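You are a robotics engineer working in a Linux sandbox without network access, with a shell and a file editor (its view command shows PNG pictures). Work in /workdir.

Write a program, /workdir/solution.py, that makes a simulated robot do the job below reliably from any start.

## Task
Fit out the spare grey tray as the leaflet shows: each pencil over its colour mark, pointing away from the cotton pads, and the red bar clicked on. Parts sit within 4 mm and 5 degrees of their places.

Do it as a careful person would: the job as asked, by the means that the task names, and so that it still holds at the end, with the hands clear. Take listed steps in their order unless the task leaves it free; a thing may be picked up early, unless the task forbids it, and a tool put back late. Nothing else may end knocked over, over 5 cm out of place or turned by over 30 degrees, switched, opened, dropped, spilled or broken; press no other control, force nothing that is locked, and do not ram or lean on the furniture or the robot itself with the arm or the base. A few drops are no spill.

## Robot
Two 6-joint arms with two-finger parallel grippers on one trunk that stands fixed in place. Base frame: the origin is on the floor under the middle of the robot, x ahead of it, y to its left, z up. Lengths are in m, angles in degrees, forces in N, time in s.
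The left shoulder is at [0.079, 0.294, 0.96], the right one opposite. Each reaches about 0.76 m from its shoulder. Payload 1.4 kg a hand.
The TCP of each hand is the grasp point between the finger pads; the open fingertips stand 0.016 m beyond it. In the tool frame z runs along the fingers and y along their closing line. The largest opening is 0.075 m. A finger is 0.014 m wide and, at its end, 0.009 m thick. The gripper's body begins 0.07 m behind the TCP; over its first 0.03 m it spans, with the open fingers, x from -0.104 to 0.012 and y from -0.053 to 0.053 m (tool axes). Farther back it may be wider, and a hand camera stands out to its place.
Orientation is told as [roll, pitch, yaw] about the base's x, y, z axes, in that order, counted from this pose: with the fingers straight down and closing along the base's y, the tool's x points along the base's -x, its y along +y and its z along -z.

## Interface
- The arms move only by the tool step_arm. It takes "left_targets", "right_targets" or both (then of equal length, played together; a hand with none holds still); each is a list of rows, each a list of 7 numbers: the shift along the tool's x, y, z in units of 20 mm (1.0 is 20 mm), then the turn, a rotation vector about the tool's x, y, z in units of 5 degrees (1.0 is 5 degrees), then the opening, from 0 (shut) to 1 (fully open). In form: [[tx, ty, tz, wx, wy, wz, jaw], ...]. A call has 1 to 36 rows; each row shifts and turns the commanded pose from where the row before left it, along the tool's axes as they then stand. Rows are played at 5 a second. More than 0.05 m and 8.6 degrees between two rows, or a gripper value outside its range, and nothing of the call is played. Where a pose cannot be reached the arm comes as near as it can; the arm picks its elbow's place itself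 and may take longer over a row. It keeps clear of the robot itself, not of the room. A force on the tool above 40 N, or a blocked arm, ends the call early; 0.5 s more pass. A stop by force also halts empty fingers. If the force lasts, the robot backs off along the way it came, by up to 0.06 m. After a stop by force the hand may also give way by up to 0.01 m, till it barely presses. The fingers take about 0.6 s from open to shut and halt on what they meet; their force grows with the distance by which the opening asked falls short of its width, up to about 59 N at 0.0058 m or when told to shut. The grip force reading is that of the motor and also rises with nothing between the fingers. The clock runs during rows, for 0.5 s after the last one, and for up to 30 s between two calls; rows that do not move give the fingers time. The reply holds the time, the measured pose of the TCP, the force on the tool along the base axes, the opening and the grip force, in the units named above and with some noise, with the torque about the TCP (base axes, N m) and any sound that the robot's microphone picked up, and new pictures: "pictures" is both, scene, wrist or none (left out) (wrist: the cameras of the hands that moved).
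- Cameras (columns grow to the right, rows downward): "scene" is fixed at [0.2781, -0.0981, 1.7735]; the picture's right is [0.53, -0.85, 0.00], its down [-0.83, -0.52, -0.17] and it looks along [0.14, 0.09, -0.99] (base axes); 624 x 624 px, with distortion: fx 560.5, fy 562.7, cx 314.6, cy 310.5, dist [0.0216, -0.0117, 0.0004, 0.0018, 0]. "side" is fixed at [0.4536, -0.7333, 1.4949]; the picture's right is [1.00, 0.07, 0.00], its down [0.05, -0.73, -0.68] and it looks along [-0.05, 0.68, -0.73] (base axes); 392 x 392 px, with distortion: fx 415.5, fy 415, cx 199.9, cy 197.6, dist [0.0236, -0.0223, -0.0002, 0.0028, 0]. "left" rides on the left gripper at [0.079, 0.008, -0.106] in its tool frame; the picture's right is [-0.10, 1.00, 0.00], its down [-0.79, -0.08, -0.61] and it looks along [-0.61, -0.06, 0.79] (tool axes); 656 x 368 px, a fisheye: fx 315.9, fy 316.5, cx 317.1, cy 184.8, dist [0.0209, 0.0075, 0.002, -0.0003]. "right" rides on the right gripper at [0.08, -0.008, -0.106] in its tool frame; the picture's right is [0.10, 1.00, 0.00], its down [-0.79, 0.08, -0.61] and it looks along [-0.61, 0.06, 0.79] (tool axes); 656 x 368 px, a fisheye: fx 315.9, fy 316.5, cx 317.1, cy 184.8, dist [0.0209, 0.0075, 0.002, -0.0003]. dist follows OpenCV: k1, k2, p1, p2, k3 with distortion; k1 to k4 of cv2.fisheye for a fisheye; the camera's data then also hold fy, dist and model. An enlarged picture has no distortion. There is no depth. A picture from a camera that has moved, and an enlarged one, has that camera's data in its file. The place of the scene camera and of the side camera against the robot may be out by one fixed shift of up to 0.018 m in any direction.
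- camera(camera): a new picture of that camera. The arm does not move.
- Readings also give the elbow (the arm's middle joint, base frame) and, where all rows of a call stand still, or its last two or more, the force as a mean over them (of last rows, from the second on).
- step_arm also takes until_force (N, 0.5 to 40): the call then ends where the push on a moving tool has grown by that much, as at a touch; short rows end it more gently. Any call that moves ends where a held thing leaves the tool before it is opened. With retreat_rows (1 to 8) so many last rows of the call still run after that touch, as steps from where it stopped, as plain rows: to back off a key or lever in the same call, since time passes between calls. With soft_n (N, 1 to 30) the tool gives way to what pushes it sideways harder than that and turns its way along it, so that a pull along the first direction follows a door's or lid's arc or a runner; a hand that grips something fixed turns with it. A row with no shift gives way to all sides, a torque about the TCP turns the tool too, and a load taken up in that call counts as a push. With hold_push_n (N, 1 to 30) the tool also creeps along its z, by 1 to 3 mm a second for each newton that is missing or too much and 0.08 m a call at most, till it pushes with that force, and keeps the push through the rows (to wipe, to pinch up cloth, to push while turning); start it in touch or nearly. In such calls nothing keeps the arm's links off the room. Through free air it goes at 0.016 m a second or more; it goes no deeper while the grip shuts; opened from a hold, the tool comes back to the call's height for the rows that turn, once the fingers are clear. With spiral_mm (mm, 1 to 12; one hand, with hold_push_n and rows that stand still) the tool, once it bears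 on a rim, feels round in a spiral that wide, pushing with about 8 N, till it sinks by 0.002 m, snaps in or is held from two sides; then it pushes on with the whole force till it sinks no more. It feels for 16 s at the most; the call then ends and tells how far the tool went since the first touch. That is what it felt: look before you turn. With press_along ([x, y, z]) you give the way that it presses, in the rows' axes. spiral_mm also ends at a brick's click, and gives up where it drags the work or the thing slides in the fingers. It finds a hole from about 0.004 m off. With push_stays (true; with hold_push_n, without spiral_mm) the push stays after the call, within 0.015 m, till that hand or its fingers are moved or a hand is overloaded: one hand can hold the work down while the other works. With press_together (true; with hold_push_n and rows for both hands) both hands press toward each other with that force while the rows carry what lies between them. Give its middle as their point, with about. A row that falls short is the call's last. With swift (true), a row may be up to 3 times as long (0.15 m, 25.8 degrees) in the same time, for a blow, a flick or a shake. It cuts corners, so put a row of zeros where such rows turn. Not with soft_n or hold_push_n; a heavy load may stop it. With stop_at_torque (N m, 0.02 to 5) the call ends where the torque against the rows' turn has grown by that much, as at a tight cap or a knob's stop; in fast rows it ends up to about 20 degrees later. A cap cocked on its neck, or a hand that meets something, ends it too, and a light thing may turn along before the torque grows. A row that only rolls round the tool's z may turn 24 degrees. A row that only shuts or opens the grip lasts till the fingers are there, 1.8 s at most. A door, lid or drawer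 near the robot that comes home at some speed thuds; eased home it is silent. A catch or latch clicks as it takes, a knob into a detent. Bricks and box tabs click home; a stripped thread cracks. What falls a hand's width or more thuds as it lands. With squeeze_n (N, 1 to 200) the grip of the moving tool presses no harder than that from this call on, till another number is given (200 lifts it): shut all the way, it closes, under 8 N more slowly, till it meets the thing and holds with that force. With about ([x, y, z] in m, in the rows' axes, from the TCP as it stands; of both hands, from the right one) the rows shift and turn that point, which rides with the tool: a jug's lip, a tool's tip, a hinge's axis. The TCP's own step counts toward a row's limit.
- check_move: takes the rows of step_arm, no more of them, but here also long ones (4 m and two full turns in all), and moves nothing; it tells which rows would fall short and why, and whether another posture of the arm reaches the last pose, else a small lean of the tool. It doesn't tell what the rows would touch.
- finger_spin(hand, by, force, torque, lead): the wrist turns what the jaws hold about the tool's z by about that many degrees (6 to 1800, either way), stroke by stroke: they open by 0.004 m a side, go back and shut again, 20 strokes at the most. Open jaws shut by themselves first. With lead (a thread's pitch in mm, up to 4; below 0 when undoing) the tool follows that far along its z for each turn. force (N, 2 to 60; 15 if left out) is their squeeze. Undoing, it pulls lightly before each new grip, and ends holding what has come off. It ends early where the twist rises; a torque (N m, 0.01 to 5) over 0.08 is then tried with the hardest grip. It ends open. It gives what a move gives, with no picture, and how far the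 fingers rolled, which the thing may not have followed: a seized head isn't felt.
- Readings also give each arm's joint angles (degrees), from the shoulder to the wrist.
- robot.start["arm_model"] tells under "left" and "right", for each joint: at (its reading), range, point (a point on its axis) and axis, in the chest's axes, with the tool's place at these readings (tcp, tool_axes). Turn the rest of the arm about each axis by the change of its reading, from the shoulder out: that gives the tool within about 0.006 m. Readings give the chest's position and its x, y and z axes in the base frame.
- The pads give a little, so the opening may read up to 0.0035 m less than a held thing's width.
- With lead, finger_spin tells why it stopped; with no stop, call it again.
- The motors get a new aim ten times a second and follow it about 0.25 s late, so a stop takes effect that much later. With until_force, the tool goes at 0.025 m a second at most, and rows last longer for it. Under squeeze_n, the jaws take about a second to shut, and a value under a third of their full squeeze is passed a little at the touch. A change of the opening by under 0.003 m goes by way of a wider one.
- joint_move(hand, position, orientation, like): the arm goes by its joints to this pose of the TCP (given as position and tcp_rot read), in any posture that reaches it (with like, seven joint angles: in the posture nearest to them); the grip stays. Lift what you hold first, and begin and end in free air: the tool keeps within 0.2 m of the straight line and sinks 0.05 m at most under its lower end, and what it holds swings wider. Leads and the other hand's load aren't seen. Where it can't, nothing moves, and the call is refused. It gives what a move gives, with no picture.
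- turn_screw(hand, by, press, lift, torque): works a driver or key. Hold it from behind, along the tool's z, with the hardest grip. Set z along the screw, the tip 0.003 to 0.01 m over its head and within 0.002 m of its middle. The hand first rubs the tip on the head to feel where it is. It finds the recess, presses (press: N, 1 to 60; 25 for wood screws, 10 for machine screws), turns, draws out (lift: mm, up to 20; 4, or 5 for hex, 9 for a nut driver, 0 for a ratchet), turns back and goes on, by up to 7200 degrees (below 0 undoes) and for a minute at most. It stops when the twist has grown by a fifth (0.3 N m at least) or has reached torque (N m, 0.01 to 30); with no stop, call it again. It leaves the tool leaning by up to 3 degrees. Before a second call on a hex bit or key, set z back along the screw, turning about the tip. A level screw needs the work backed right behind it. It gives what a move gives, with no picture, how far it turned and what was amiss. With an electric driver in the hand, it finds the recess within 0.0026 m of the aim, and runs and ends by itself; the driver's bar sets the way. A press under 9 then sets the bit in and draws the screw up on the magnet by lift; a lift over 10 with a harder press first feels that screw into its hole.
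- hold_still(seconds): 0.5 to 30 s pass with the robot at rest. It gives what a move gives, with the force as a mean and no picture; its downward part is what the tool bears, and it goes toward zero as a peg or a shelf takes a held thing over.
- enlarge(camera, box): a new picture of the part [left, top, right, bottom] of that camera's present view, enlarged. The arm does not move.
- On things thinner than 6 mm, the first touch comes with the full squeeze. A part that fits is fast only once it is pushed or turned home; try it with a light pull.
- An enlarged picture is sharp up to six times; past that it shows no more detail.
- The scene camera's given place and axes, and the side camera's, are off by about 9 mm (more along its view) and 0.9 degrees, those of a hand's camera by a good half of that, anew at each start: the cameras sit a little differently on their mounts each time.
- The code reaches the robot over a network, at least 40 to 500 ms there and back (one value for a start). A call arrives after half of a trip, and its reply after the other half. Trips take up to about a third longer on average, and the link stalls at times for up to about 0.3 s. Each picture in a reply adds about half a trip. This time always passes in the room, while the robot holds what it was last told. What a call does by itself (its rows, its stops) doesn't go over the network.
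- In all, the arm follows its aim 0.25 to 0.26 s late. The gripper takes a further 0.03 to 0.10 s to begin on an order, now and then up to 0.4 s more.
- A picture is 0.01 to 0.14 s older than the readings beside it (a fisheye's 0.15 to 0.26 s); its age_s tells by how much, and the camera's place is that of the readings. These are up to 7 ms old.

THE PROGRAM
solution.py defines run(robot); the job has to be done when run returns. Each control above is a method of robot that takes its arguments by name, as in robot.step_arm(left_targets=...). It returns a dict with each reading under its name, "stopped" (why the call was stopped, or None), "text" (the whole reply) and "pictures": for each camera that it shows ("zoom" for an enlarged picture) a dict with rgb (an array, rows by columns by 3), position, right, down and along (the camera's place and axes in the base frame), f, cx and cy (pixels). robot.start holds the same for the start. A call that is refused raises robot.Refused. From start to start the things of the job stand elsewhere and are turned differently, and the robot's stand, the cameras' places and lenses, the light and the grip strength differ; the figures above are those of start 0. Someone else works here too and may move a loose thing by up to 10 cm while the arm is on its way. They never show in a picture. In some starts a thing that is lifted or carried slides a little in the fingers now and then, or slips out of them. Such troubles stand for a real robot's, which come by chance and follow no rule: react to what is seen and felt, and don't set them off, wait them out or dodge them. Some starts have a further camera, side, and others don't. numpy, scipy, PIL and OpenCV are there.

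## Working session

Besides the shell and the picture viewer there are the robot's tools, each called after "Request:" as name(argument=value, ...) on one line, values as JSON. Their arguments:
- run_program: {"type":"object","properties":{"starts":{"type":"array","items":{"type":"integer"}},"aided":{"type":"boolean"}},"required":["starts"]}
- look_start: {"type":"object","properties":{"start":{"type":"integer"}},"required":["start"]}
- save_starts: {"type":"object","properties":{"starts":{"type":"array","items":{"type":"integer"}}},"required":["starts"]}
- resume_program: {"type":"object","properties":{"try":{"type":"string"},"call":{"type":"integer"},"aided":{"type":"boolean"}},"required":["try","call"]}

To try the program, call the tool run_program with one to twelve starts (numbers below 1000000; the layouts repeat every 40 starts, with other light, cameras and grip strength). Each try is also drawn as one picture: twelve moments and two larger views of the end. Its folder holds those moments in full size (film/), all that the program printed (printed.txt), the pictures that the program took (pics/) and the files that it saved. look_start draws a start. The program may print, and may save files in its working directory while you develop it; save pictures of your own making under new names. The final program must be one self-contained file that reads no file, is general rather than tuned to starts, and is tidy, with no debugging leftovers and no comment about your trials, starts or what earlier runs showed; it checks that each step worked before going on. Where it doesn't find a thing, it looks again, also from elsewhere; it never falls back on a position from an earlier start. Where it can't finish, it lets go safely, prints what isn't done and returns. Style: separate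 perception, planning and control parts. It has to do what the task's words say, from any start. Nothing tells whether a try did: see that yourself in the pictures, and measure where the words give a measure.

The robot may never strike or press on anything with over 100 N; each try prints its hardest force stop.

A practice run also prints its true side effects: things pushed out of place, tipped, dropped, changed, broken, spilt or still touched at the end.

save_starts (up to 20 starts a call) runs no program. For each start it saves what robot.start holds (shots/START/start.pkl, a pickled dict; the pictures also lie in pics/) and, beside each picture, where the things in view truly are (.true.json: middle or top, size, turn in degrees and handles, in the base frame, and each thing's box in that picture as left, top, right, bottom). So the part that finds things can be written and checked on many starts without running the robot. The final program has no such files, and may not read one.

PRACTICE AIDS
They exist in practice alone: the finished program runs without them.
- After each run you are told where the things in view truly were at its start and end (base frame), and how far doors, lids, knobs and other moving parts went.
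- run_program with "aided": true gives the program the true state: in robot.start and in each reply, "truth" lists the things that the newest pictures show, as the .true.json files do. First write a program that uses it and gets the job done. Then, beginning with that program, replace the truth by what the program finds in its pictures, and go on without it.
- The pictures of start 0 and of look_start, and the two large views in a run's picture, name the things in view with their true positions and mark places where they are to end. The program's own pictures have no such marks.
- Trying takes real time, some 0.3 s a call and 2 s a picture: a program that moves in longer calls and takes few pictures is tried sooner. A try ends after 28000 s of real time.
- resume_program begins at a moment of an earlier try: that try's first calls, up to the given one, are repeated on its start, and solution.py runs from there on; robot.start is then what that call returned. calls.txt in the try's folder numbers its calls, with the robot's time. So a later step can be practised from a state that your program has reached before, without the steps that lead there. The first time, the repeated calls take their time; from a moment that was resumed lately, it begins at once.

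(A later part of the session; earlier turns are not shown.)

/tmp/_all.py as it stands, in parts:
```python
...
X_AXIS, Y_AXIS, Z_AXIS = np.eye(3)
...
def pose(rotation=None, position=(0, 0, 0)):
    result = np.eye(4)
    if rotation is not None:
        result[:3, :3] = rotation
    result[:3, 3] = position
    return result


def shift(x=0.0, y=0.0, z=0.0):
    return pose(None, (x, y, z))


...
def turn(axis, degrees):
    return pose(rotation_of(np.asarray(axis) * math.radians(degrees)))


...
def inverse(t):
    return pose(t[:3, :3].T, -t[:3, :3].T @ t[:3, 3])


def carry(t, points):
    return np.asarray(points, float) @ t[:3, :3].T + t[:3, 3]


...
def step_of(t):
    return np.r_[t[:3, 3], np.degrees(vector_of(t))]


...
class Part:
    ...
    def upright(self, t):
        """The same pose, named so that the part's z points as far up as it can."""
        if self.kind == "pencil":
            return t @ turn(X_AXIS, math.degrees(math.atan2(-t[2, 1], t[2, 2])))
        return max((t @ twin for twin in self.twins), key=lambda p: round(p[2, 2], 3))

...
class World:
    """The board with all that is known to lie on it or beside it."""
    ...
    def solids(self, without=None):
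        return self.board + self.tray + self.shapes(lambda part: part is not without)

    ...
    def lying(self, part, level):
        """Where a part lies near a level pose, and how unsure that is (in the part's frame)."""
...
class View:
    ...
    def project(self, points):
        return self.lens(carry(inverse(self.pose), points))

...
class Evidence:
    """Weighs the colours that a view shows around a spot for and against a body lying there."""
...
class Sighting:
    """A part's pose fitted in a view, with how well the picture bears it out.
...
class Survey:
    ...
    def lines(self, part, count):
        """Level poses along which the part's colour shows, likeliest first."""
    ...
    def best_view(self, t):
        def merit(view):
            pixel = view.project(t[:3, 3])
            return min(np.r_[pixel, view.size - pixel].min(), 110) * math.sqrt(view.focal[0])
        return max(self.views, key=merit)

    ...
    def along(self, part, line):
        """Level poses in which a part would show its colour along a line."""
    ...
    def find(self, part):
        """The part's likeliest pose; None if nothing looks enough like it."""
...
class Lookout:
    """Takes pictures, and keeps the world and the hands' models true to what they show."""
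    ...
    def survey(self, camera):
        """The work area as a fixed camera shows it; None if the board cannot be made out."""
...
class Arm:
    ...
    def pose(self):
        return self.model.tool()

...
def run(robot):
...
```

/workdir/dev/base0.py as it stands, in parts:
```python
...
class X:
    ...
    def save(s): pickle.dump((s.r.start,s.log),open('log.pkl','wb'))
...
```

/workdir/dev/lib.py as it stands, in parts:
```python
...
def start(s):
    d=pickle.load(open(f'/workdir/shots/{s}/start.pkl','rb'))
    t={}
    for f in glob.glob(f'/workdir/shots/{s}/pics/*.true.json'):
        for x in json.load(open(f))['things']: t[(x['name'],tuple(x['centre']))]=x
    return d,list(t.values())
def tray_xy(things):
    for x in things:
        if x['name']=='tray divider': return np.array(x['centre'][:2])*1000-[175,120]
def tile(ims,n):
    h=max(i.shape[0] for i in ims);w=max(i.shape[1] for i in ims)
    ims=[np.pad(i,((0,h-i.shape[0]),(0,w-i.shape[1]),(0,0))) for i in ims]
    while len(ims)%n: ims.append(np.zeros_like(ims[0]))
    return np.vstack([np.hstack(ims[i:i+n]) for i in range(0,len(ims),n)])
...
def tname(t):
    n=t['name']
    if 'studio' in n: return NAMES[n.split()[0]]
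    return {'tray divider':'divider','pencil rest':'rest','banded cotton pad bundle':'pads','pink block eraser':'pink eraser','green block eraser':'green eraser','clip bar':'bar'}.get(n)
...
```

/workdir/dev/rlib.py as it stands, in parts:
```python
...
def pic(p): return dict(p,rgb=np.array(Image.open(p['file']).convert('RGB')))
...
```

```bash
cd /workdir; python - <<'E'
exec(open('dev/lib.py').read())
for s in list(range(0,30)):
    d,T=start(s); O=np.r_[tray_xy(T),748]
    print(s,O[:2].round().astype(int),'side' in d['pictures'],' | '.join('%s %d,%d,%d y%d t%d'%(tname(t)[:3],*(np.array(t['centre'])*1000-O).round(),t['yaw'],t['tilt']) for t in T if tname(t) in('rest','pads','bar')))
E
ls runs/029_start20/pics | head -20; sed -n 1,40p runs/029_start24/out.txt >/dev/null; grep -nE "=====|PRINT|located|track|plan|SEEN" runs/029_start24/out.txt | cut -c1-170 | head -40
```

```text
0 [356 -95] True res 203,-247,9 y-174 t0 | res 229,-28,9 y-85 t0 | pad -57,-313,12 y48 t8 | bar 247,22,9 y96 t2
1 [406 -45] True res 176,87,9 y99 t0 | res 199,18,9 y76 t0 | pad -13,-348,4 y160 t0 | bar 251,-152,9 y45 t3
2 [256 -95] True res 274,81,-5 y167 t90 | res 240,-163,9 y63 t0 | pad 182,-280,12 y9 t0 | bar 169,-36,11 y82 t0
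3 [306  55] True res 276,54,7 y-117 t6 | res 175,-10,9 y-90 t0 | pad 170,-184,12 y-127 t0 | bar 251,-75,9 y-99 t2
4 [306  55] True res 153,-161,9 y105 t0 | res 295,112,1 y-169 t0 | pad 47,-316,10 y-7 t13 | bar 263,-97,8 y9 t3
5 [356 -95] True res 307,187,-5 y43 t90 | res 181,-41,9 y95 t0 | pad -55,-260,12 y51 t0 | bar 235,-115,9 y-59 t2
6 [306 -95] True res 280,274,6 y146 t7 | res 153,-60,9 y-90 t0 | pad 198,-137,12 y-12 t0 | bar -96,-308,8 y-10 t3
7 [ 256 -145] True res 239,-29,9 y102 t0 | res 99,-230,9 y-42 t0 | pad -58,-279,12 y73 t0 | bar 186,-140,10 y87 t1
8 [256   5] True res 290,41,1 y-161 t0 | res 236,-173,9 y8 t0 | pad -61,-313,11 y-91 t8 | bar 160,-285,9 y-21 t2
9 [356   5] True res 292,180,1 y15 t0 | res 194,70,9 y91 t0 | pad 16,-214,12 y168 t0 | bar 141,-263,10 y-10 t1
10 [406 -45] True res 168,-123,9 y75 t0 | res 181,-218,9 y-31 t0 | pad -60,-243,12 y-145 t0 | bar 288,7,3 y-169 t0
11 [406  55] True res 290,81,1 y-4 t0 | res 153,91,9 y-81 t0 | pad -53,-301,12 y107 t0 | bar 210,-159,11 y-180 t0
12 [356 -45] True res 271,25,7 y-87 t6 | res 123,-39,9 y12 t0 | pad 203,-202,12 y-105 t0 | bar 127,-220,11 y2 t0
13 [306 -95] True res 293,79,1 y-6 t0 | res -112,37,1 y-177 t0 | pad 155,-244,12 y153 t0 | bar 261,-135,8 y98 t4
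14 [256 -45] True res 194,78,9 y80 t0 | res 150,-107,9 y-17 t0 | pad 43,-344,9 y-37 t5 | bar 285,-108,-1 y-1 t90
15 [406 -95] True res 280,26,7 y105 t5 | res 113,-21,9 y158 t0 | pad -48,-215,12 y-139 t0 | bar 186,-210,10 y-88 t1
16 [406   5] True res 199,-199,9 y-139 t0 | res 277,242,1 y-9 t0 | pad -60,-327,10 y70 t6 | bar 123,6,11 y-158 t0
17 [306 -95] True res 136,-86,9 y179 t0 | res 85,-224,9 y84 t0 | pad -21,-343,9 y-113 t5 | bar 263,-92,3 y180 t0
18 [356 -45] True res 268,58,8 y-57 t7 | res 211,-30,9 y95 t0 | pad -45,-200,12 y-169 t0 | bar 200,-213,11 y136 t0
19 [306 -95] True res 200,-209,9 y158 t0 | res 175,-10,9 y-90 t0 | pad 199,-342,4 y171 t0 | bar 168,28,11 y86 t0
20 [356 -95] True res 237,32,9 y-72 t0 | res 265,-59,8 y84 t6 | pad 116,-323,10 y-95 t7 | bar 173,-90,11 y-90 t0
21 [306 -45] True res 274,50,7 y-103 t5 | res 282,230,-5 y-13 t90 | pad -25,-240,12 y-86 t0 | bar 270,-45,8 y-40 t3
22 [306  55] True res 242,36,9 y-89 t0 | res 223,-102,9 y-97 t0 | pad -50,-200,12 y180 t0 | bar 89,-275,11 y-96 t0
23 [406 -45] True res 279,66,7 y99 t5 | res -104,65,1 y-5 t0 | pad 4,-328,10 y26 t7 | bar 220,-164,10 y93 t2
24 [406 -45] True res 219,38,9 y88 t0 | res 175,-164,9 y-94 t0 | pad -62,-319,10 y171 t11 | bar 77,-321,8 y-75 t3
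25 [406 -95] True res 276,252,-5 y-17 t90 | res 293,4,1 y-179 t0 | pad -20,-203,12 y175 t0 | bar 211,-151,10 y116 t2
26 [406 -95] True res 290,10,1 y0 t0 | res 263,139,1 y178 t0 | pad -50,-295,12 y67 t0 | bar 173,-90,11 y-90 t0
27 [406  55] True res 175,55,9 y-90 t0 | res 300,138,5 y41 t5 | pad -42,-300,12 y179 t0 | bar 160,-47,11 y-117 t0
28 [406  55] True res 239,55,9 y-90 t0 | res 51,-241,9 y151 t0 | pad 169,-200,12 y-143 t0 | bar 163,-105,11 y-70 t0
29 [406 -45] True res 301,105,1 y-160 t0 | res 246,-154,9 y-1 t0 | pad -62,-270,12 y-11 t0 | bar 135,-111,11 y-166 t0
000_left.json
000_left.png
000_right.json
000_right.png
000_scene.json
000_scene.png
000_side.json
000_side.png
006_scene.json
006_scene.png
007_zoom.json
007_zoom.png
008_zoom.json
008_zoom.png
009_zoom.json
009_zoom.png
010_zoom.json
010_zoom.png
011_zoom.json
011_zoom.png
2:[10 10]   located first pencil rest (175.0 -163.9 8.8 -0.1 -0.0 176.4) False
3:[10 10]   located second pencil rest (219.1 38.1 8.7 -0.2 0.1 177.9) False
4:[10 10]   located cotton pads (-61.3 -319.2 8.4 -0.7 -14.5 170.3) False
5:[10 10]   located green eraser (142.6 -64.0 7.3 -0.2 -0.3 77.9) False
6:[10 10]   located pink eraser (233.4 -127.9 7.3 -0.0 0.4 3.8) False
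7:[10 10]   located red bar (77.6 -320.8 7.3 -0.2 -3.1 14.7) False
20:[34 89] ===== divider r190
21:[34 89]   plan 1.9 l tip(-31.0 0.0 2.4) z(3.4 0.0 -9.4) w3.0 open 19 roll 0
23:[39 107]   track divider sh 0.82 n 53 g 0.22 d (-0.2 0.1 -0.0 0.0 -0.0 -0.0)   TRUE-est (0.4 -0.0 0.0) tilt 0 h26
24:[39 107]   plan 1.9 l tip(-31.0 0.0 2.4) z(3.4 0.0 -9.4) w3.0 open 19 roll -0
41:[59 141]   SEEN divider True (0.6 0.0 -0.0 0.0 -0.1 -0.1) TRUE (0.0 0.5 -0.1) tilt 0 h26
42:[59 141] ===== first pencil rest r262
43:[59 141]   plan 0.8 r tip(31.0 0.0 -3.0) z(-1.7 0.0 -9.8) w6.0 open 22 roll 0
45:[64 160]   track first pencil rest sh 0.97 n 102 g 0.14 d (-0.5 0.2 0.1 -0.1 0.0 -0.1)   TRUE-est (-0.4 1.1 0.0) tilt 0 h18
46:[64 160]   plan 0.8 r tip(31.0 0.0 -3.0) z(-1.7 0.0 -9.8) w6.0 open 22 roll 0
62:[83 195]   SEEN first pencil rest True (0.2 0.4 -0.0 0.4 0.0 0.1) TRUE (1.0 1.0 0.1) tilt 0 h18
63:[83 195] ===== second pencil rest r342
64:[83 195]   plan 4.9 r tip(31.0 0.0 1.8) z(-4.7 0.0 -8.8) w6.0 open 24 roll -12
66:[85 204]   track second pencil rest sh 0.72 n 31 g 0.07 d (0.1 0.0 -0.0 0.2 -0.1 0.0)   TRUE-est (1.0 0.9 0.3) tilt 0 h18
67:[85 204]   plan 5.0 r tip(31.0 0.0 1.8) z(-4.7 0.0 -8.8) w6.0 open 24 roll -12
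81:[100 232] PRINT second pencil rest: stopped in row 2 (right hand): the held thing left the tool; the commanded pose is now the measured one
85:[103 236] ===== second pencil rest r426
87:[111 244]   located second pencil rest (-2.2 -109.2 28.6 90.0 2.6 -2.3) False
88:[111 244]   plan 12.9 r tip(-29.0 -8.8 0.0) z(1.7 -9.8 0.0) w17.6 open 34 roll 0
90:[114 269]   track second pencil rest sh 0.75 n 42 g 0.54 d (6.2 -7.2 0.1 0.0 -0.7 10.1)   TRUE-est (-3.6 0.3 1.8) tilt 58 h15
91:[114 269]   plan 13.1 r tip(-29.0 -8.8 0.0) z(1.7 -9.8 0.0) w17.6 open 34 roll 0
96:[119 291] PRINT second pencil rest: the fingers have not shut on it
100:[123 297] ===== second pencil rest r615
101:[123 297]   plan 13.3 r tip(-31.0 -9.5 0.0) z(0.0 -10.0 0.0) w17.6 open 34 roll 0
103:[125 311]   track second pencil rest sh 0.62 n 38 g -0.25 d (-3.0 9.0 2.6 0.0 0.6 -9.0)   TRUE-est (0.5 5.8 -16.7) tilt 0 h18
104:[125 311]   plan 13.1 r tip(-31.0 -9.5 0.0) z(0.0 -10.0 0.0) w17.6 open 34 roll 0
108:[129 330] PRINT second pencil rest: the fingers have not shut on it
112:[133 336] ===== second pencil rest r711
113:[133 336]   plan 13.0 r tip(-44.5 -8.8 0.0) z(1.7 -9.8 0.0) w17.6 open 34 roll 0
115:[135 351]   track second pencil rest sh 0.76 n 59 g 0.11 d (-2.8 -4.4 -3.6 177.5 14.2 3.4)  WIDE TRUE-est (-28.6 0.4 -12.1) tilt 0 h18
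116:[135 351]   plan 2.2 r tip(-15.5 0.0 -3.7) z(0.0 0.0 -10.0) w6.0 open 22 roll 0
118:[137 366]   track second pencil rest sh 0.91 n 94 g 0.27 d (7.0 0.6 -0.5 -0.2 -1.9 -0.4)   TRUE-est (10.9 -0.2 -13.3) tilt 0 h18
119:[137 366]   plan 0.2 r tip(-15.5 0.0 -3.7) z(0.0 0.0 -10.0) w6.0 open 22 roll 0
123:[141 379] PRINT second pencil rest: the fingers have not shut on it
127:[145 383] ===== second pencil rest r868
```

```bash
cd /workdir; cat dev/replay.py; ls dev; cat src/10_geometry.py
```

```text
exec(open('/workdir/dev/rlib.py').read())
import types
TN={'red':'carmine','orange':'tangerine','yellow':'lemon','green':'leaf','turquoise':'turquoise','blue':'cobalt','purple':'plum','pink':'blush','divider':'divider','rest':'rest','pads':'cotton','green eraser':'green block','pink eraser':'pink block','bar':'clip bar'}
def f1(v): return '('+' '.join('%.1f'%x for x in v)+')'
def cases(run,tags,only=None):
    run=run.replace('s','_start'); R=load(run); S=pickle.load(open(f'/workdir/runs/{run}/sights.pkl','rb'))
    o=[np.array(t['centre'])*1000-[175,120,13] for t in R[0][2].get('truth',[]) if t['name']=='tray divider']
    tray={}; last=None
    for i,(n,k,x) in enumerate(R):
        for q in x.get('truth') or []:
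            if q['name']=='spare grey tray': last=np.r_[np.array(q['centre'][:2])*1000,748]
        tray[i]=last
    for s in S:
        o=[tray[s['n']]]
        if s['tag'] not in tags or (only and s['n'] not in only): continue
        W=World()
        for p,(a,b,c) in zip(W.parts,s['parts']): p.pose,p.seated,p.fitted=a,b,c
        x=R[s['n']][2]; v=View(pic(x['pictures'][s['hand']])); v.pose=s['pose']; v.hand=placed(hand_mask(s['opening']),s['tool'])
        L=Lookout.__new__(Lookout); L.world=W; part=W.parts[s['part']]
        T=[dict(t,at=np.array(t['centre'])*1000-o[0]) for t in x.get('truth',[]) if TN[part.material] in t['name']]
        arm=types.SimpleNamespace(part=part,pose=s['tool'],opening=s['opening'],grasp=Grasp(s['hand'],s.get('hold'),0,0,None))
        yield s,v,L,part,arm,T
def terr(T,P):
    if not T or P is None: return None,None
    t=min(T,key=lambda t:np.linalg.norm(t['at']-P[:3,3])); return t['at']-P[:3,3],t
ba.py
base0.py
build.py
dbg.py
ed.py
err.py
lib.py
model0.py
ov.py
p1.py
p2.py
p3.py
plib.py
r1.py
r10.py
r11.py
r12.py
r13.py
r14.py
r17.sh
r2.py
r20.py
r21.py
r22.py
r23.py
r24.py
r25.py
r26.py
r3.py
r4.py
r5.py
r6.py
r7.py
r8.py
r9.py
replay.py
rlib.py
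sum.sh
t1.py
t10.py
t11.py
t12.py
t13.py
t14.py
t15.py
t16.py
t17.py
t18.py
t19.py
t2.py
t20.py
t21.py
t22.py
t23.py
t24.py
t25.py
t26.py
t27.py
t28.py
t29.py
t3.py
t30.py
t31.py
t32.py
t33.py
t34.py
t35.py
t36.py
t37.py
t4.py
t5.py
t6.py
t7.py
t8.py
t9.py
tl.py
tray.py
x1.py
x2.py
x3.py
x4.py
x5.py
x6.py
x7.py
x8.py
xb.py
xc.py
xp.py
xs.py
xs2.py
# ======================================================================
# Geometry: rigid poses (4 x 4, millimetres) and convex solids
# ======================================================================

X_AXIS, Y_AXIS, Z_AXIS = np.eye(3)


def unit(v):
    v = np.asarray(v, float)
    return v / (np.linalg.norm(v, axis=-1, keepdims=True) + 1e-12)


def pose(rotation=None, position=(0, 0, 0)):
    result = np.eye(4)
    if rotation is not None:
        result[:3, :3] = rotation
    result[:3, 3] = position
    return result


def shift(x=0.0, y=0.0, z=0.0):
    return pose(None, (x, y, z))


def rotation_of(vector):
    return cv2.Rodrigues(np.array(vector, float))[0]


def vector_of(rotation):
    return Rotation.from_matrix(rotation[:3, :3]).as_rotvec()


def turn(axis, degrees):
    return pose(rotation_of(np.asarray(axis) * math.radians(degrees)))


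def pivot(point, axis, degrees):
    return shift(*point) @ turn(axis, degrees) @ shift(*-np.asarray(point))


def inverse(t):
    return pose(t[:3, :3].T, -t[:3, :3].T @ t[:3, 3])


def carry(t, points):
    return np.asarray(points, float) @ t[:3, :3].T + t[:3, 3]


def nudge(step):
    """The pose of a small motion: a shift (mm), then a rotation vector (degrees)."""
    return pose(rotation_of(np.radians(step[3:])), step[:3])


def step_of(t):
    return np.r_[t[:3, 3], np.degrees(vector_of(t))]


def adjoint(t):
    """Turns small motions in the frame that `t` places into small motions in the outer frame."""
    rotation = t[:3, :3]
    lever = np.cross(t[:3, 3], rotation.T).T * math.radians(1)
    return np.block([[rotation, lever], [np.zeros((3, 3)), rotation]])


def gap(a, b):
    """Distance (mm) and angle (degrees) between two poses."""
    step = step_of(inverse(a) @ b)
    return np.linalg.norm(step[:3]), np.linalg.norm(step[3:])


def blend(a, b, share):
    rotation = a[:3, :3] @ rotation_of(vector_of(a[:3, :3].T @ b[:3, :3]) * share)
    return pose(rotation, a[:3, 3] + (b[:3, 3] - a[:3, 3]) * share)


def between(a, b, distance, angle):
    """Poses from after `a` up to `b`, in even steps no longer than a distance and an angle."""
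    count = int(max(np.divide(gap(a, b), (distance, angle)))) + 1
    return [blend(a, b, (k + 1) / count) for k in range(count)]


def heading(direction):
    return math.degrees(math.atan2(direction[1], direction[0]))


def wrap(degrees, period=360.0):
    return (degrees + period / 2) % period - period / 2


def levelled(t):
    """A pose like `t` whose x is level and whose roll about it is a whole quarter turn."""
    line = shift(*t[:3, 3]) @ turn(Z_AXIS, heading(t[:3, 0]))
    return min((line @ turn(X_AXIS, roll) for roll in (0, 90, -90, 180)), key=lambda p: gap(p, t)[1])


class Solid:
    """A convex body of one material. With `sharp` off, its edges are not used in fits."""

    def __init__(self, corners, material, sharp=True):
        corners = np.asarray(corners, float)
        hull = ConvexHull(corners)
        _, first, face = np.unique(np.round(hull.equations, 4) + 0.0, axis=0,
                                   return_index=True, return_inverse=True)
        face = face.ravel()
        edges = {}
        for i, (simplex, beside) in enumerate(zip(hull.simplices, hull.neighbors)):
            for k in range(3):
                if sharp and face[i] != face[beside[k]]:
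                    edges[tuple(sorted(np.delete(simplex, k)))] = face[i], face[beside[k]]
        self.material = material
        self.corners = corners[hull.vertices]
        self.planes = hull.equations[first]
        self.middles = np.array([corners[hull.simplices[face == k]].mean((0, 1)) for k in range(len(first))])
        self.edges = corners[np.array(list(edges), int).reshape(-1, 2)]
        self.sides = np.array(list(edges.values()), int).reshape(-1, 2)

    def at(self, t):
        other = copy.copy(self)
        other.corners, other.middles, other.edges = (carry(t, p) for p in (self.corners, self.middles, self.edges))
        other.planes = self.planes @ inverse(t)
        return other


def box(x, y, z, material, sharp=True):
    return Solid(list(itertools.product(x, y, z)), material, sharp)


def prism(outline, axis, span, material, sharp=True):
    """An outline, given in the two other coordinates, drawn out along an axis."""
    return Solid([np.insert(np.array(p, float), axis, s) for p in outline for s in span],
                 material, sharp)


def placed(solids, t):
    return [s.at(t) for s in solids]


def wire(solids, spacing):
    """Points along the edges of solids."""
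    points = [np.linspace(a, b, int(np.linalg.norm(b - a) / spacing) + 2) for s in solids for a, b in s.edges]
    return np.unique(np.vstack(points).round(3), axis=0)


def cast(solids, origin, directions):
    """For each ray: the index of the first solid hit (-1: none), its range and its normal."""
    count = len(directions)
    index, ranges, normals = np.full(count, -1), np.full(count, np.inf), np.zeros((count, 3))
    origin = np.asarray(origin, float)
    for i, solid in enumerate(solids):
        middle = (solid.corners.min(0) + solid.corners.max(0)) / 2
        radius2 = ((solid.corners - middle) ** 2).sum(1).max()
        offset = middle - origin
        near = np.flatnonzero(offset @ offset - (directions @ offset) ** 2 <= radius2)
        if not len(near):
            continue
        rate = solid.planes[:, :3] @ directions[near].T
        rate[np.abs(rate) < 1e-9] = 1e-9
        reach = -(solid.planes[:, :3] @ origin + solid.planes[:, 3])[:, None] / rate
        entries = np.where(rate < 0, reach, -np.inf)
        entry, leave = entries.max(0), np.where(rate > 0, reach, np.inf).min(0)
        hit = (entry < leave) & (entry > 0) & (entry < ranges[near])
        rays = near[hit]
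        index[rays], ranges[rays] = i, entry[hit]
        normals[rays] = solid.planes[entries[:, hit].argmax(0), :3]
    return index, ranges, normals


def clearance(solids, points):
    """How far each point lies outside the nearest solid (a lower bound; negative inside)."""
    result = np.full(len(points), np.inf)
    low, high = points.min(0) - 40, points.max(0) + 40
    for solid in solids:
        if (solid.corners.min(0) < high).all() and (solid.corners.max(0) > low).all():
            result = np.minimum(result, (solid.planes[:, :3] @ points.T
                                         + solid.planes[:, 3:]).max(0))
    return result
```

```bash
cd /workdir; cat dev/rlib.py; cat dev/build.py; cat src/50_arm.py
```

```text
exec(open('/workdir/dev/lib.py').read())
def load(run):
    """recorded calls with their pictures"""
    d=f'/workdir/runs/{run}'; R=pickle.load(open(d+'/rec.pkl','rb'))
    files={}
    for f in sorted(glob.glob(d+'/pics/*.png')): files.setdefault(f.split('_')[-1][:-4],[]).append(f)
    for n,k,x in R:
        for c,p in x['pictures'].items():
            p['file']=files[c].pop(0) if files.get(c) else None
    return R
def pic(p): return dict(p,rgb=np.array(Image.open(p['file']).convert('RGB')))
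def lags(R):
    st=R[0][2]; K={h:Kinematics(st,h) for h in('left','right')}; cmd={h:tool_reading(st,h) for h in K}; last=dict(cmd); out=[]
    for i,(n,k,x) in enumerate(R[1:],1):
        if n=='joint_move': h=k['hand']; cmd[h]=last[h]; out.append((i,h,None,None,None))
        if n=='step_arm':
            for h in K:
                if h+'_targets' in k:
                    P=[K[h].solve(cmd[h])]
                    for r in k[h+'_targets']:
                        cmd[h]=cmd[h]@nudge(np.r_[np.array(r[:3])*20,np.array(r[3:6])*5]); P.append(K[h].solve(cmd[h]))
                    out.append((i,h,np.array(P),K[h].solve(last[h]),K[h].solve(tool_reading(x,h))))
        if 'left_position' in x: last={h:tool_reading(x,h) for h in K}
    return K,out
import glob,sys
parts=[open(f).read().rstrip('\n') for f in sorted(glob.glob('/workdir/src/*.py'))]
parts+=[open('/workdir/dev/'+n+'.py').read().rstrip('\n') for n in sys.argv[1:]]
s='\n\n\n'.join(parts)+'\n'
compile(s,'solution.py','exec')
open('/workdir/solution.py','w').write(s); print(len(s.splitlines()),'lines')
# ======================================================================
# Control: the arms
# ======================================================================


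class Setback(Exception):
    """A step has not worked and has to be begun anew."""


class OutOfReach(Setback):
    """An arm has come as near to a pose as it can."""


class Arm:
    """Moves a hand through true poses in the board's frame, leading each joint by its friction.

    `part` is what the hand holds, and `grasp` how it holds it. A move that is cut short is a Setback.
    """

    LEAST_STEP = 0.12

    def __init__(self, robot, hand):
        self.robot, self.hand = robot, hand
        self.kinematics = Kinematics(robot.start, hand)
        self.command = tool_reading(robot.start, hand)
        lens = inverse(self.command) @ View(robot.start["pictures"][hand]).given
        self.model = HandModel(self.kinematics, lens, self.kinematics.solve(self.command))
        self.lag = Lag(self.kinematics)
        self.jaw, self.part, self.grasp, self.heard = FULL_OPENING, None, None, ""
        self._note(robot.start)

    @property
    def pose(self):
        return self.model.tool()

    @property
    def part_pose(self):
        return self.pose @ inverse(self.grasp.hold)

    @property
    def load(self):
        """The solids of what the hand holds, in the tool's frame."""
        return placed(self.part.solids, inverse(self.grasp.hold)) if self.part else []

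    def points(self):
        """Points on the hand and its load, in the tool's frame."""
        load = [carry(inverse(self.grasp.hold), self.part.points)] if self.part else []
        return np.vstack([*hand_points(math.ceil(max(self.opening, self.jaw))), *load])

    def _note(self, reply, path=()):
        self.reply = reply
        self.opening = reply[self.hand + "_opening"] * 1000
        self.heard += str(reply.get("heard", ""))
        self.model.pass_through([*path, self.kinematics.solve(tool_reading(reply, self.hand))])

    def anchor(self):
        """Makes the commanded pose the one that the arm stands at, a little off the robot's body if need be."""
        for _ in range(4):
            self.command = tool_reading(self.reply, self.hand)
            angles = Rotation.from_matrix((self.command @ DOWN)[:3, :3]).as_euler("xyz", degrees=True)
            try:
                self._note(self.robot.joint_move(hand=self.hand, position=(self.command[:3, 3] / 1000).tolist(),
                                                 orientation=angles.tolist()))
                if not self.reply["stopped"]:
                    return
            except self.robot.Refused:
                rows = [self._row(shift(6, 0, 3) @ self.command) for _ in range(3)]
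                self._note(self.robot.step_arm(**{self.hand + "_targets": rows}))

    def _row(self, command):
        step, self.command = step_of(inverse(self.command) @ command), command
        return np.r_[step[:3] / 20, step[3:] / 5, self.jaw / FULL_OPENING].tolist()

    def _play(self, rows, path=(), **options):
        """Plays rows that lead along a path of joint readings."""
        for first in range(0, len(rows), 36):
            reply = self.robot.step_arm(**{self.hand + "_targets": rows[first:first + 36]}, **options)
            if reply["stopped"] or any("out of reach" in key for key in reply):
                self._note(reply)
                self.anchor()
                raise Setback(reply["stopped"]) if reply["stopped"] else OutOfReach(f"the {self.hand} arm falls short")
            self._note(reply, path[first:first + 36][:-1])

    def follow(self, path, learn=True):
        """Takes the joint readings along a path, and learns from what is left how far to lead them."""
        joints, way, run, commands = self.model.joints, np.zeros(6), np.zeros(6), [self.command]
        for wanted in path:
            moving = np.abs(wanted - joints) > self.LEAST_STEP
            step = np.where(moving, wanted - joints, 0)
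            run = np.where(step * way < 0, 0, run) + np.abs(step)
            joints, way = joints + step, np.where(moving, np.sign(step), way)
            aim = self.kinematics.within_limits(joints + self.lag.expected(joints, way))
            commands += between(commands[-1], self.kinematics.forward(aim), 48, 8.4)
        self._play([self._row(command) for command in commands[1:]], path)
        if learn:
            self.lag.learn(joints, way * (run > 0.5), aim - self.model.joints, np.linalg.norm(run))

    def swing(self, joints):
        """Turns all joints evenly to some readings."""
        count = int(np.abs(joints - self.model.joints).max() / 5) + 1
        self.follow(np.linspace(self.model.joints, joints, count + 1)[1:])

    def move(self, targets, pace=10.0, learn=True):
        """Goes in straight lines through true poses, `pace` mm a row."""
        poses = [self.pose]
        for target in targets:
            poses += between(poses[-1], target, pace, min(7.0, pace / 3))
        joints, play, path = self.model.joints, self.model.play, []
        for t in poses[1:]:
            link = self.model.joints_for(t)
            play = np.clip(play - (link - joints - play), -self.model.BACKLASH, self.model.BACKLASH)
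            joints = link - play
            path.append(joints)
        self.follow(path, learn)

    def creep(self, *targets):
        """A slow move that may touch things. Tells how far (mm) the hand has stayed above its aim."""
        self.move(targets, 3.5, learn=False)
        return (self.pose - targets[-1])[2, 3]

    def settle(self, target, tolerance):
        """Repeats the last bit of a move that has ended too far off along one of the board's axes."""
        for _ in range(3):
            if np.any(np.abs(self.pose - target)[:3, 3] > tolerance):
                self.creep(target)

    def press(self, force):
        """Pushes straight down with a force (N) for a moment."""
        self._play([self._row(self.command)] * 10, hold_push_n=force, press_along=(-self.pose[2, :3]).tolist())
        self.anchor()

    def _ease(self):
        """Rows after which the joints rest within their friction, pressing on nothing."""
        joints = self.model.joints
        middle = joints + self.lag.expected(joints, np.zeros(6))
        band = 0.5 * np.abs(joints + self.lag.expected(joints, np.ones(6)) - middle)
        eased = np.clip(self.kinematics.solve(self.command), middle - band, middle + band)
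        return [self._row(command) for command in between(self.command, self.kinematics.forward(eased), 48, 8.4)]

    def set_jaw(self, opening, **options):
        rows = self._ease()
        self.jaw = float(np.clip(opening, 0, FULL_OPENING))
        self._play(rows + [self._row(self.command)], **options)

    def picture(self):
        """A picture from the hand at rest, with the camera's pose as the readings give it."""
        self._play(self._ease(), pictures="wrist")
        view = View(self.reply["pictures"][self.hand])
        view.pose = self.model.camera()
        return view


class Crew:
    """Both arms: the one at work is routed over all obstacles, the other waits at the side."""

    GATE, PARK = (340, 280, 1000, 0), (60, 560, 1010, 90)

    def __init__(self, robot, world):
        self.world, self.parked = world, set()
        self.arms = {hand: Arm(robot, hand) for hand in ("left", "right")}
        self.models = {hand: arm.model for hand, arm in self.arms.items()}

    @staticmethod
    def _joints(arm, station):
        x, y, z, yaw = station
        side = 1 if arm.hand == "left" else -1
        return arm.kinematics.solve(shift(x, side * y, z) @ turn(Z_AXIS, side * yaw) @ DOWN)

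    def at_work(self):
        return [arm for arm in self.arms.values() if arm not in self.parked]

    def nearest(self):
        """The arm that is at work, or else the one whose shoulder is nearer to the tray."""
        return min(self.at_work() or self.arms.values(), key=lambda arm: np.linalg.norm(arm.model.stand[:2, 3]))

    def beside(self, arm):
        """The solids of the other hand and its load, if it is at work too."""
        return [solid for other in self.at_work() if other is not arm
                for solid in placed(sum(hand_solids(other.opening), []) + other.load, other.pose)]

    def swing_aside(self, arm):
        """Parks an arm that stands high over the table."""
        arm.swing(self._joints(arm, self.PARK))
        self.parked.add(arm)

    def park(self, arm):
        if arm not in self.parked:
            self.travel(arm, arm.model.tool_at(self._joints(arm, self.GATE)))
            self.swing_aside(arm)

    def call_up(self, hand=None):
        """Gives the work area to one arm, or clears it."""
        for arm in self.at_work():
            if arm.hand != hand:
                self.park(arm)
        return self.arms.get(hand)

    def travel(self, arm, target):
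        if arm in self.parked:
            self.parked.remove(arm)
            arm.swing(self._joints(arm, self.GATE))
        way = route(arm.model, target, arm.points(), self.world.obstacles() + self.beside(arm))
        arm.follow([arm.model.joints_for(t) for t in way])
```

```bash
cd /workdir; cat > dev/svlib.py <<'E'
exec(open('/workdir/dev/rlib.py').read())
def f1(v): return '('+' '.join('%.1f'%x for x in v)+')'
class Fake:
    def __init__(s,R,i): s.R,s.i=R,i; s.start=R[0][2]
    def nxt(s,n):
        while s.R[s.i][0]!=n: s.i+=1
        x=s.R[s.i][2]; s.i+=1; s.truth=x.get('truth') or getattr(s,'truth',[]); return {'pictures':{k:pic(p) for k,p in x['pictures'].items()}}
    def camera(s,camera): r=s.nxt('camera'); s.whole=s.truth; return r
    def enlarge(s,**k): return s.nxt('enlarge')
def load(run):
    d=f'/workdir/runs/{run}'; R=pickle.load(open(d+'/rec.pkl','rb'))
    files={}
    for f in sorted(glob.glob(d+'/pics/*.png'),key=lambda f:int(os.path.basename(f).split('_')[0])): files.setdefault(f.split('_')[-1][:-4],[]).append(f)
    for n,k,x in R:
        for c,p in x['pictures'].items(): p['file']=files[c].pop(0) if files.get(c) else None
    return R
def survey_of(run,i=1,cam='scene'):
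    R=load(run.replace('s','_start')); F=Fake(R,i); W=World(); L=Lookout(F,W); S=L.survey(cam)
    T=F.whole; O=np.r_[[t for t in T if t['name']=='spare grey tray'][0]['centre'][:2],.748]*1000
    return L,W,S,[dict(t,at=np.array(t['centre'])*1000-O) for t in T]
E
cat > dev/s1.py <<'E'
exec(open('/workdir/dev/svlib.py').read())
L,W,S,T=survey_of(sys.argv[1])
print([(t['at'].round(),t['yaw'],t['tilt']) for t in T if tname(t)=='rest'])
for p in W.parts[:2:-1]:
    if p.kind!='pencil': s=S.find(p); p.pose=s and p.upright(s.pose)
ims=[]
for p in W.parts[2:0:-1]:
    for line in S.lines(p,3):
        print('line',f1(step_of(line)))
        gs=S.along(p,line); v=S.best_view(gs[0]); sc=W.solids(p)+S.blinds
        G=[W.lying(p,g) for g in gs]; E=Evidence(v,sc,p.solids,G[0][0])
        for g in G:
            s=Sighting(v,p,*g,sc,E,True); print('    ',f1(step_of(s.pose)),'sh %.2f gain %.0f %.2f merit %.1f'%(s.share,s.gain,s.mean_gain,s.merit))
        c=v.project(line[:3,3]).astype(int); ims.append(cv2.resize(np.pad(v.rgb,((150,150),(150,150),(0,0)))[c[1]:c[1]+300,c[0]:c[0]+300],None,fx=1.3,fy=1.3))
    s=S.find(p); p.pose=s and p.upright(s.pose); print('->',s and f1(step_of(p.pose)))
save('a',tile(ims[:3],3))
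E
python dev/s1.py 029s20; python dev/s1.py 029s23;  python dev/s1.py 029s21
```

```text
Traceback (most recent call last):
  File "/workdir/dev/s1.py", line 2, in <module>
    L,W,S,T=survey_of(sys.argv[1])
            ~~~~~~~~~^^^^^^^^^^^^^
  File "<string>", line 19, in survey_of
IndexError: list index out of range
Traceback (most recent call last):
  File "/workdir/dev/s1.py", line 2, in <module>
    L,W,S,T=survey_of(sys.argv[1])
            ~~~~~~~~~^^^^^^^^^^^^^
  File "<string>", line 19, in survey_of
IndexError: list index out of range
Traceback (most recent call last):
  File "/workdir/dev/s1.py", line 2, in <module>
    L,W,S,T=survey_of(sys.argv[1])
            ~~~~~~~~~^^^^^^^^^^^^^
  File "<string>", line 19, in survey_of
IndexError: list index out of range
```

```bash
cd /workdir; python - <<'E'
s=open('dev/svlib.py').read()
s=s.replace("""    T=F.whole; O=np.r_[[t for t in T if t['name']=='spare grey tray'][0]['centre'][:2],.748]*1000
""","""    T=F.whole; O=np.r_[[t for n,k,x in R[i:] for t in x.get('truth') or [] if t['name']=='spare grey tray'][0]['centre'][:2],.748]*1000
""")
open('dev/svlib.py','w').write(s)
E
python dev/s1.py 029s20; python dev/s1.py 029s23;  python dev/s1.py 029s21
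```

```text
[(array([237.,  32.,   9.]), -72.0, 0), (array([265., -59.,   8.]), 84.0, 6)]
line (245.3 33.5 6.0 0.0 0.0 18.0)
     (240.6 33.1 8.7 0.2 -0.0 17.9) sh 0.90 gain 124 0.25 merit 116.4
     (248.4 29.7 3.0 89.2 14.0 14.0) sh 0.38 gain -290 -0.30 merit 0.0
     (245.1 39.5 3.0 -89.2 -14.0 14.0) sh 0.41 gain -298 -0.31 merit 0.0
     (243.1 34.6 8.8 -177.6 -28.0 0.0) sh 0.89 gain 154 0.31 merit 103.6
line (271.3 -58.8 6.0 0.0 0.0 174.0)
     (269.7 -59.5 7.1 8.4 -0.2 173.8) sh 0.95 gain 16 0.04 merit 16.9
     (271.7 -54.3 1.1 12.6 126.4 127.0) sh 0.40 gain -457 -0.49 merit 0.0
     (270.6 -65.3 1.1 -0.5 -121.5 121.5) sh 0.58 gain -456 -0.49 merit 0.0
     (270.2 -59.4 6.2 -9.1 -175.0 -0.2) sh 0.96 gain 40 0.10 merit 31.8
line (68.7 -94.2 6.0 0.0 0.0 90.0)
     (67.5 -85.5 23.7 -7.1 7.2 87.8) sh 0.68 gain -271 -0.53 merit 0.1
     (67.6 -86.7 28.9 68.9 67.8 62.8) sh 0.13 gain -513 -0.48 merit 0.0
     (69.2 -94.2 20.1 -79.1 -61.8 77.8) sh 0.10 gain -557 -0.67 merit 0.0
     (64.8 -85.4 22.7 127.3 118.6 -9.1) sh 0.55 gain -180 -0.32 merit 0.0
-> (240.6 33.1 8.7 0.2 -0.0 17.9)
line (245.3 33.5 6.0 0.0 0.0 18.0)
     (233.7 32.3 18.8 0.0 0.0 17.9) sh 0.97 gain 61 0.12 merit 66.6
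     (240.0 28.9 18.1 89.2 14.0 14.1) sh 0.38 gain -380 -0.38 merit 0.0
     (235.8 36.4 1.6 -89.2 -14.0 14.1) sh 0.44 gain -485 -0.85 merit 0.0
     (233.5 32.9 20.2 177.8 27.8 0.3) sh 0.97 gain 95 0.19 merit 76.4
line (271.3 -58.8 6.0 0.0 0.0 174.0)
     (269.7 -59.5 7.1 8.4 -0.2 173.8) sh 0.95 gain 16 0.04 merit 16.9
     (271.7 -54.3 1.1 12.6 126.4 127.0) sh 0.40 gain -457 -0.49 merit 0.0
     (270.6 -65.3 1.1 -0.5 -121.5 121.5) sh 0.58 gain -456 -0.49 merit 0.0
     (270.2 -59.4 6.2 -9.1 -175.0 -0.2) sh 0.96 gain 40 0.10 merit 31.8
line (68.7 -94.2 6.0 0.0 0.0 90.0)
     (67.5 -85.5 23.7 -7.1 7.2 87.8) sh 0.68 gain -271 -0.53 merit 0.1
     (67.6 -86.7 28.9 68.9 67.8 62.8) sh 0.13 gain -513 -0.48 merit 0.0
     (69.2 -94.2 20.1 -79.1 -61.8 77.8) sh 0.10 gain -557 -0.67 merit 0.0
     (64.8 -85.4 22.7 127.3 118.6 -9.1) sh 0.55 gain -180 -0.32 merit 0.0
-> (233.5 32.9 20.2 177.8 27.8 0.3)
[(array([279.,  66.,   7.]), 99.0, 5), (array([-104.,   65.,    1.]), -5.0, 0)]
line (-103.7 64.9 6.0 0.0 0.0 86.0)
     (-103.8 65.3 0.8 -0.0 -0.0 85.0) sh 1.00 gain 101 0.35 merit 115.9
     (-104.5 66.0 -5.0 71.2 66.2 66.3) sh 0.93 gain -87 -0.13 merit 0.1
     (-109.1 67.5 -5.0 -71.6 -65.6 65.6) sh 1.00 gain -37 -0.06 merit 0.1
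     (-103.7 65.3 0.8 132.7 121.5 0.1) sh 1.00 gain 126 0.44 merit 107.1
line (279.1 65.5 6.0 0.0 0.0 10.0)
     (278.4 66.1 6.5 0.5 5.1 9.4) sh 1.00 gain 73 0.16 merit 84.0
     (280.2 60.8 0.6 89.3 11.1 3.8) sh 0.44 gain -430 -0.39 merit 0.0
     (277.5 72.0 0.5 -89.7 -3.6 11.1) sh 0.60 gain -505 -0.47 merit 0.0
     (278.6 66.0 6.2 -178.8 -14.7 7.5) sh 1.00 gain 103 0.22 merit 87.5
line (7.2 153.2 6.0 0.0 0.0 0.0)
     (4.5 151.3 25.3 -0.1 -10.6 -2.3) sh 0.52 gain -135 -0.51 merit 0.0
     (6.9 153.4 24.0 89.6 -9.2 9.1) sh 0.13 gain -331 -0.71 merit 0.0
     (5.5 156.3 23.5 -89.8 -6.7 -10.4) sh 0.30 gain -305 -0.66 merit 0.0
     (0.3 150.3 26.6 -179.0 3.7 -17.8) sh 0.48 gain -146 -0.51 merit 0.0
-> (-103.8 65.3 0.8 -0.0 -0.0 85.0)
line (279.1 65.5 6.0 0.0 0.0 10.0)
     (278.4 66.1 6.5 0.5 5.1 9.4) sh 1.00 gain 73 0.16 merit 84.0
     (280.2 60.8 0.6 89.3 11.1 3.8) sh 0.44 gain -430 -0.39 merit 0.0
     (277.5 72.0 0.5 -89.7 -3.6 11.1) sh 0.60 gain -505 -0.47 merit 0.0
     (278.6 66.0 6.2 -178.8 -14.7 7.5) sh 1.00 gain 103 0.22 merit 87.5
line (-103.3 65.0 6.0 0.0 0.0 84.0)
     (-104.3 62.5 17.2 0.1 -0.1 85.0) sh 1.00 gain 29 0.10 merit 33.7
     (-103.8 63.9 12.9 72.0 64.8 64.8) sh 0.82 gain -181 -0.27 merit 0.1
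     (-109.7 64.7 11.2 -71.7 -65.5 65.5) sh 1.00 gain -118 -0.17 merit 0.1
     (-104.3 62.5 17.2 -132.8 -121.5 -0.2) sh 1.00 gain 48 0.16 merit 40.6
line (7.2 153.2 6.0 0.0 0.0 0.0)
     (4.5 151.3 25.3 -0.1 -10.6 -2.3) sh 0.52 gain -135 -0.51 merit 0.0
     (6.9 153.4 24.0 89.6 -9.2 9.1) sh 0.13 gain -331 -0.71 merit 0.0
     (5.5 156.3 23.5 -89.8 -6.7 -10.4) sh 0.30 gain -305 -0.66 merit 0.0
     (0.3 150.3 26.6 -179.0 3.7 -17.8) sh 0.48 gain -146 -0.51 merit 0.0
-> (278.6 66.0 6.2 -178.8 -14.7 7.5)
[(array([274.,  50.,   7.]), -103.0, 5), (array([282., 230.,  -5.]), -13.0, 90)]
line (278.6 231.5 6.0 0.0 0.0 76.0)
     (276.1 231.2 0.7 0.0 0.1 76.8) sh 0.54 gain 204 0.33 merit 67.3
     (281.9 230.0 -5.0 75.0 59.6 59.2) sh 0.99 gain 683 0.74 merit 663.2
     (280.0 230.5 -5.0 -75.1 -59.4 59.5) sh 0.42 gain 513 0.55 merit 91.6
     (281.4 230.1 0.8 140.7 112.2 -0.1) sh 0.17 gain 164 0.27 merit 4.1
line (279.1 48.5 6.0 0.0 0.0 168.0)
     (278.9 48.3 6.5 7.2 -1.5 166.9) sh 0.99 gain 93 0.26 merit 105.4
     (279.7 53.7 0.6 18.9 121.9 122.9) sh 0.39 gain -315 -0.36 merit 0.0
     (282.6 41.6 0.6 -8.2 -118.8 117.6) sh 0.38 gain -344 -0.40 merit 0.0
     (278.9 48.2 6.3 -19.8 -174.2 -0.9) sh 0.99 gain 133 0.38 merit 111.2
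line (272.1 164.6 6.0 0.0 0.0 96.0)
     (271.7 163.7 0.8 -0.0 -0.0 96.0) sh 0.10 gain -324 -0.52 merit 0.0
     (275.9 166.0 -5.0 66.3 73.7 73.7) sh 0.04 gain -359 -0.38 merit 0.0
     (275.8 165.9 -5.0 -66.4 -73.6 73.6) sh 0.03 gain -372 -0.40 merit 0.0
     (272.8 165.7 0.8 120.0 134.1 0.1) sh 0.05 gain -278 -0.44 merit 0.0
-> (281.9 230.0 -5.0 75.0 59.6 59.2)
line (279.1 48.5 6.0 0.0 0.0 168.0)
     (278.9 48.3 6.5 7.2 -1.5 166.9) sh 0.99 gain 93 0.26 merit 105.4
     (279.7 53.7 0.6 18.9 121.9 122.9) sh 0.39 gain -315 -0.36 merit 0.0
     (282.6 41.6 0.6 -8.2 -118.8 117.6) sh 0.38 gain -344 -0.40 merit 0.0
     (278.9 48.2 6.3 -19.8 -174.2 -0.9) sh 0.99 gain 133 0.38 merit 111.2
line (277.1 231.9 6.0 0.0 0.0 76.0)
     (278.3 229.7 6.9 -0.3 0.3 77.2) sh 0.72 gain -218 -0.35 merit 0.1
     (279.8 229.5 0.9 74.6 59.8 58.5) sh 0.99 gain 143 0.15 merit 138.8
     (278.1 231.2 1.0 -75.2 -59.4 59.8) sh 0.56 gain -0 -0.00 merit 0.0
     (276.6 230.6 6.8 141.0 111.8 -0.2) sh 0.75 gain -135 -0.22 merit 0.0
-> (278.9 48.2 6.3 -19.8 -174.2 -0.9)
```

```bash
cd /workdir; cat > dev/s2.py <<'E'
exec(open('/workdir/dev/svlib.py').read())
ims=[]
for run in sys.argv[1:]:
    L,W,S,T=survey_of(run); p=W.parts[1]
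    for t in [t for t in T if tname(t)=='rest']:
        P=shift(*t['at'])@turn(Z_AXIS,t['yaw']+90); v=S.best_view(P)
        a,b=v.project(carry(P,[[-80,0,0],[80,0,0]])); d=(b-a)/160; n=np.array([-d[1],d[0]])
        u,w=np.meshgrid(np.arange(-80,80,1/4),np.arange(-16,16,1/4)); px=((a+b)/2+u[...,None]*d+w[...,None]*n).astype(np.float32)
        im=cv2.remap(v.rgb,px[...,0],px[...,1],cv2.INTER_CUBIC); im=np.uint8((im/255.)**.6*255)
        cv2.putText(im,'%s t%d eye %s px/mm %.1f'%(run,t['tilt'],f1(carry(inverse(P),v.pose[:3,3])),np.linalg.norm(d)),(2,12),0,.45,(255,0,0),1); ims.append(im)
save('a',tile(ims,2))
E
python dev/s2.py 029s20 029s21 029s23 029s3 029s12 029s8
```

```text
(no output)
```

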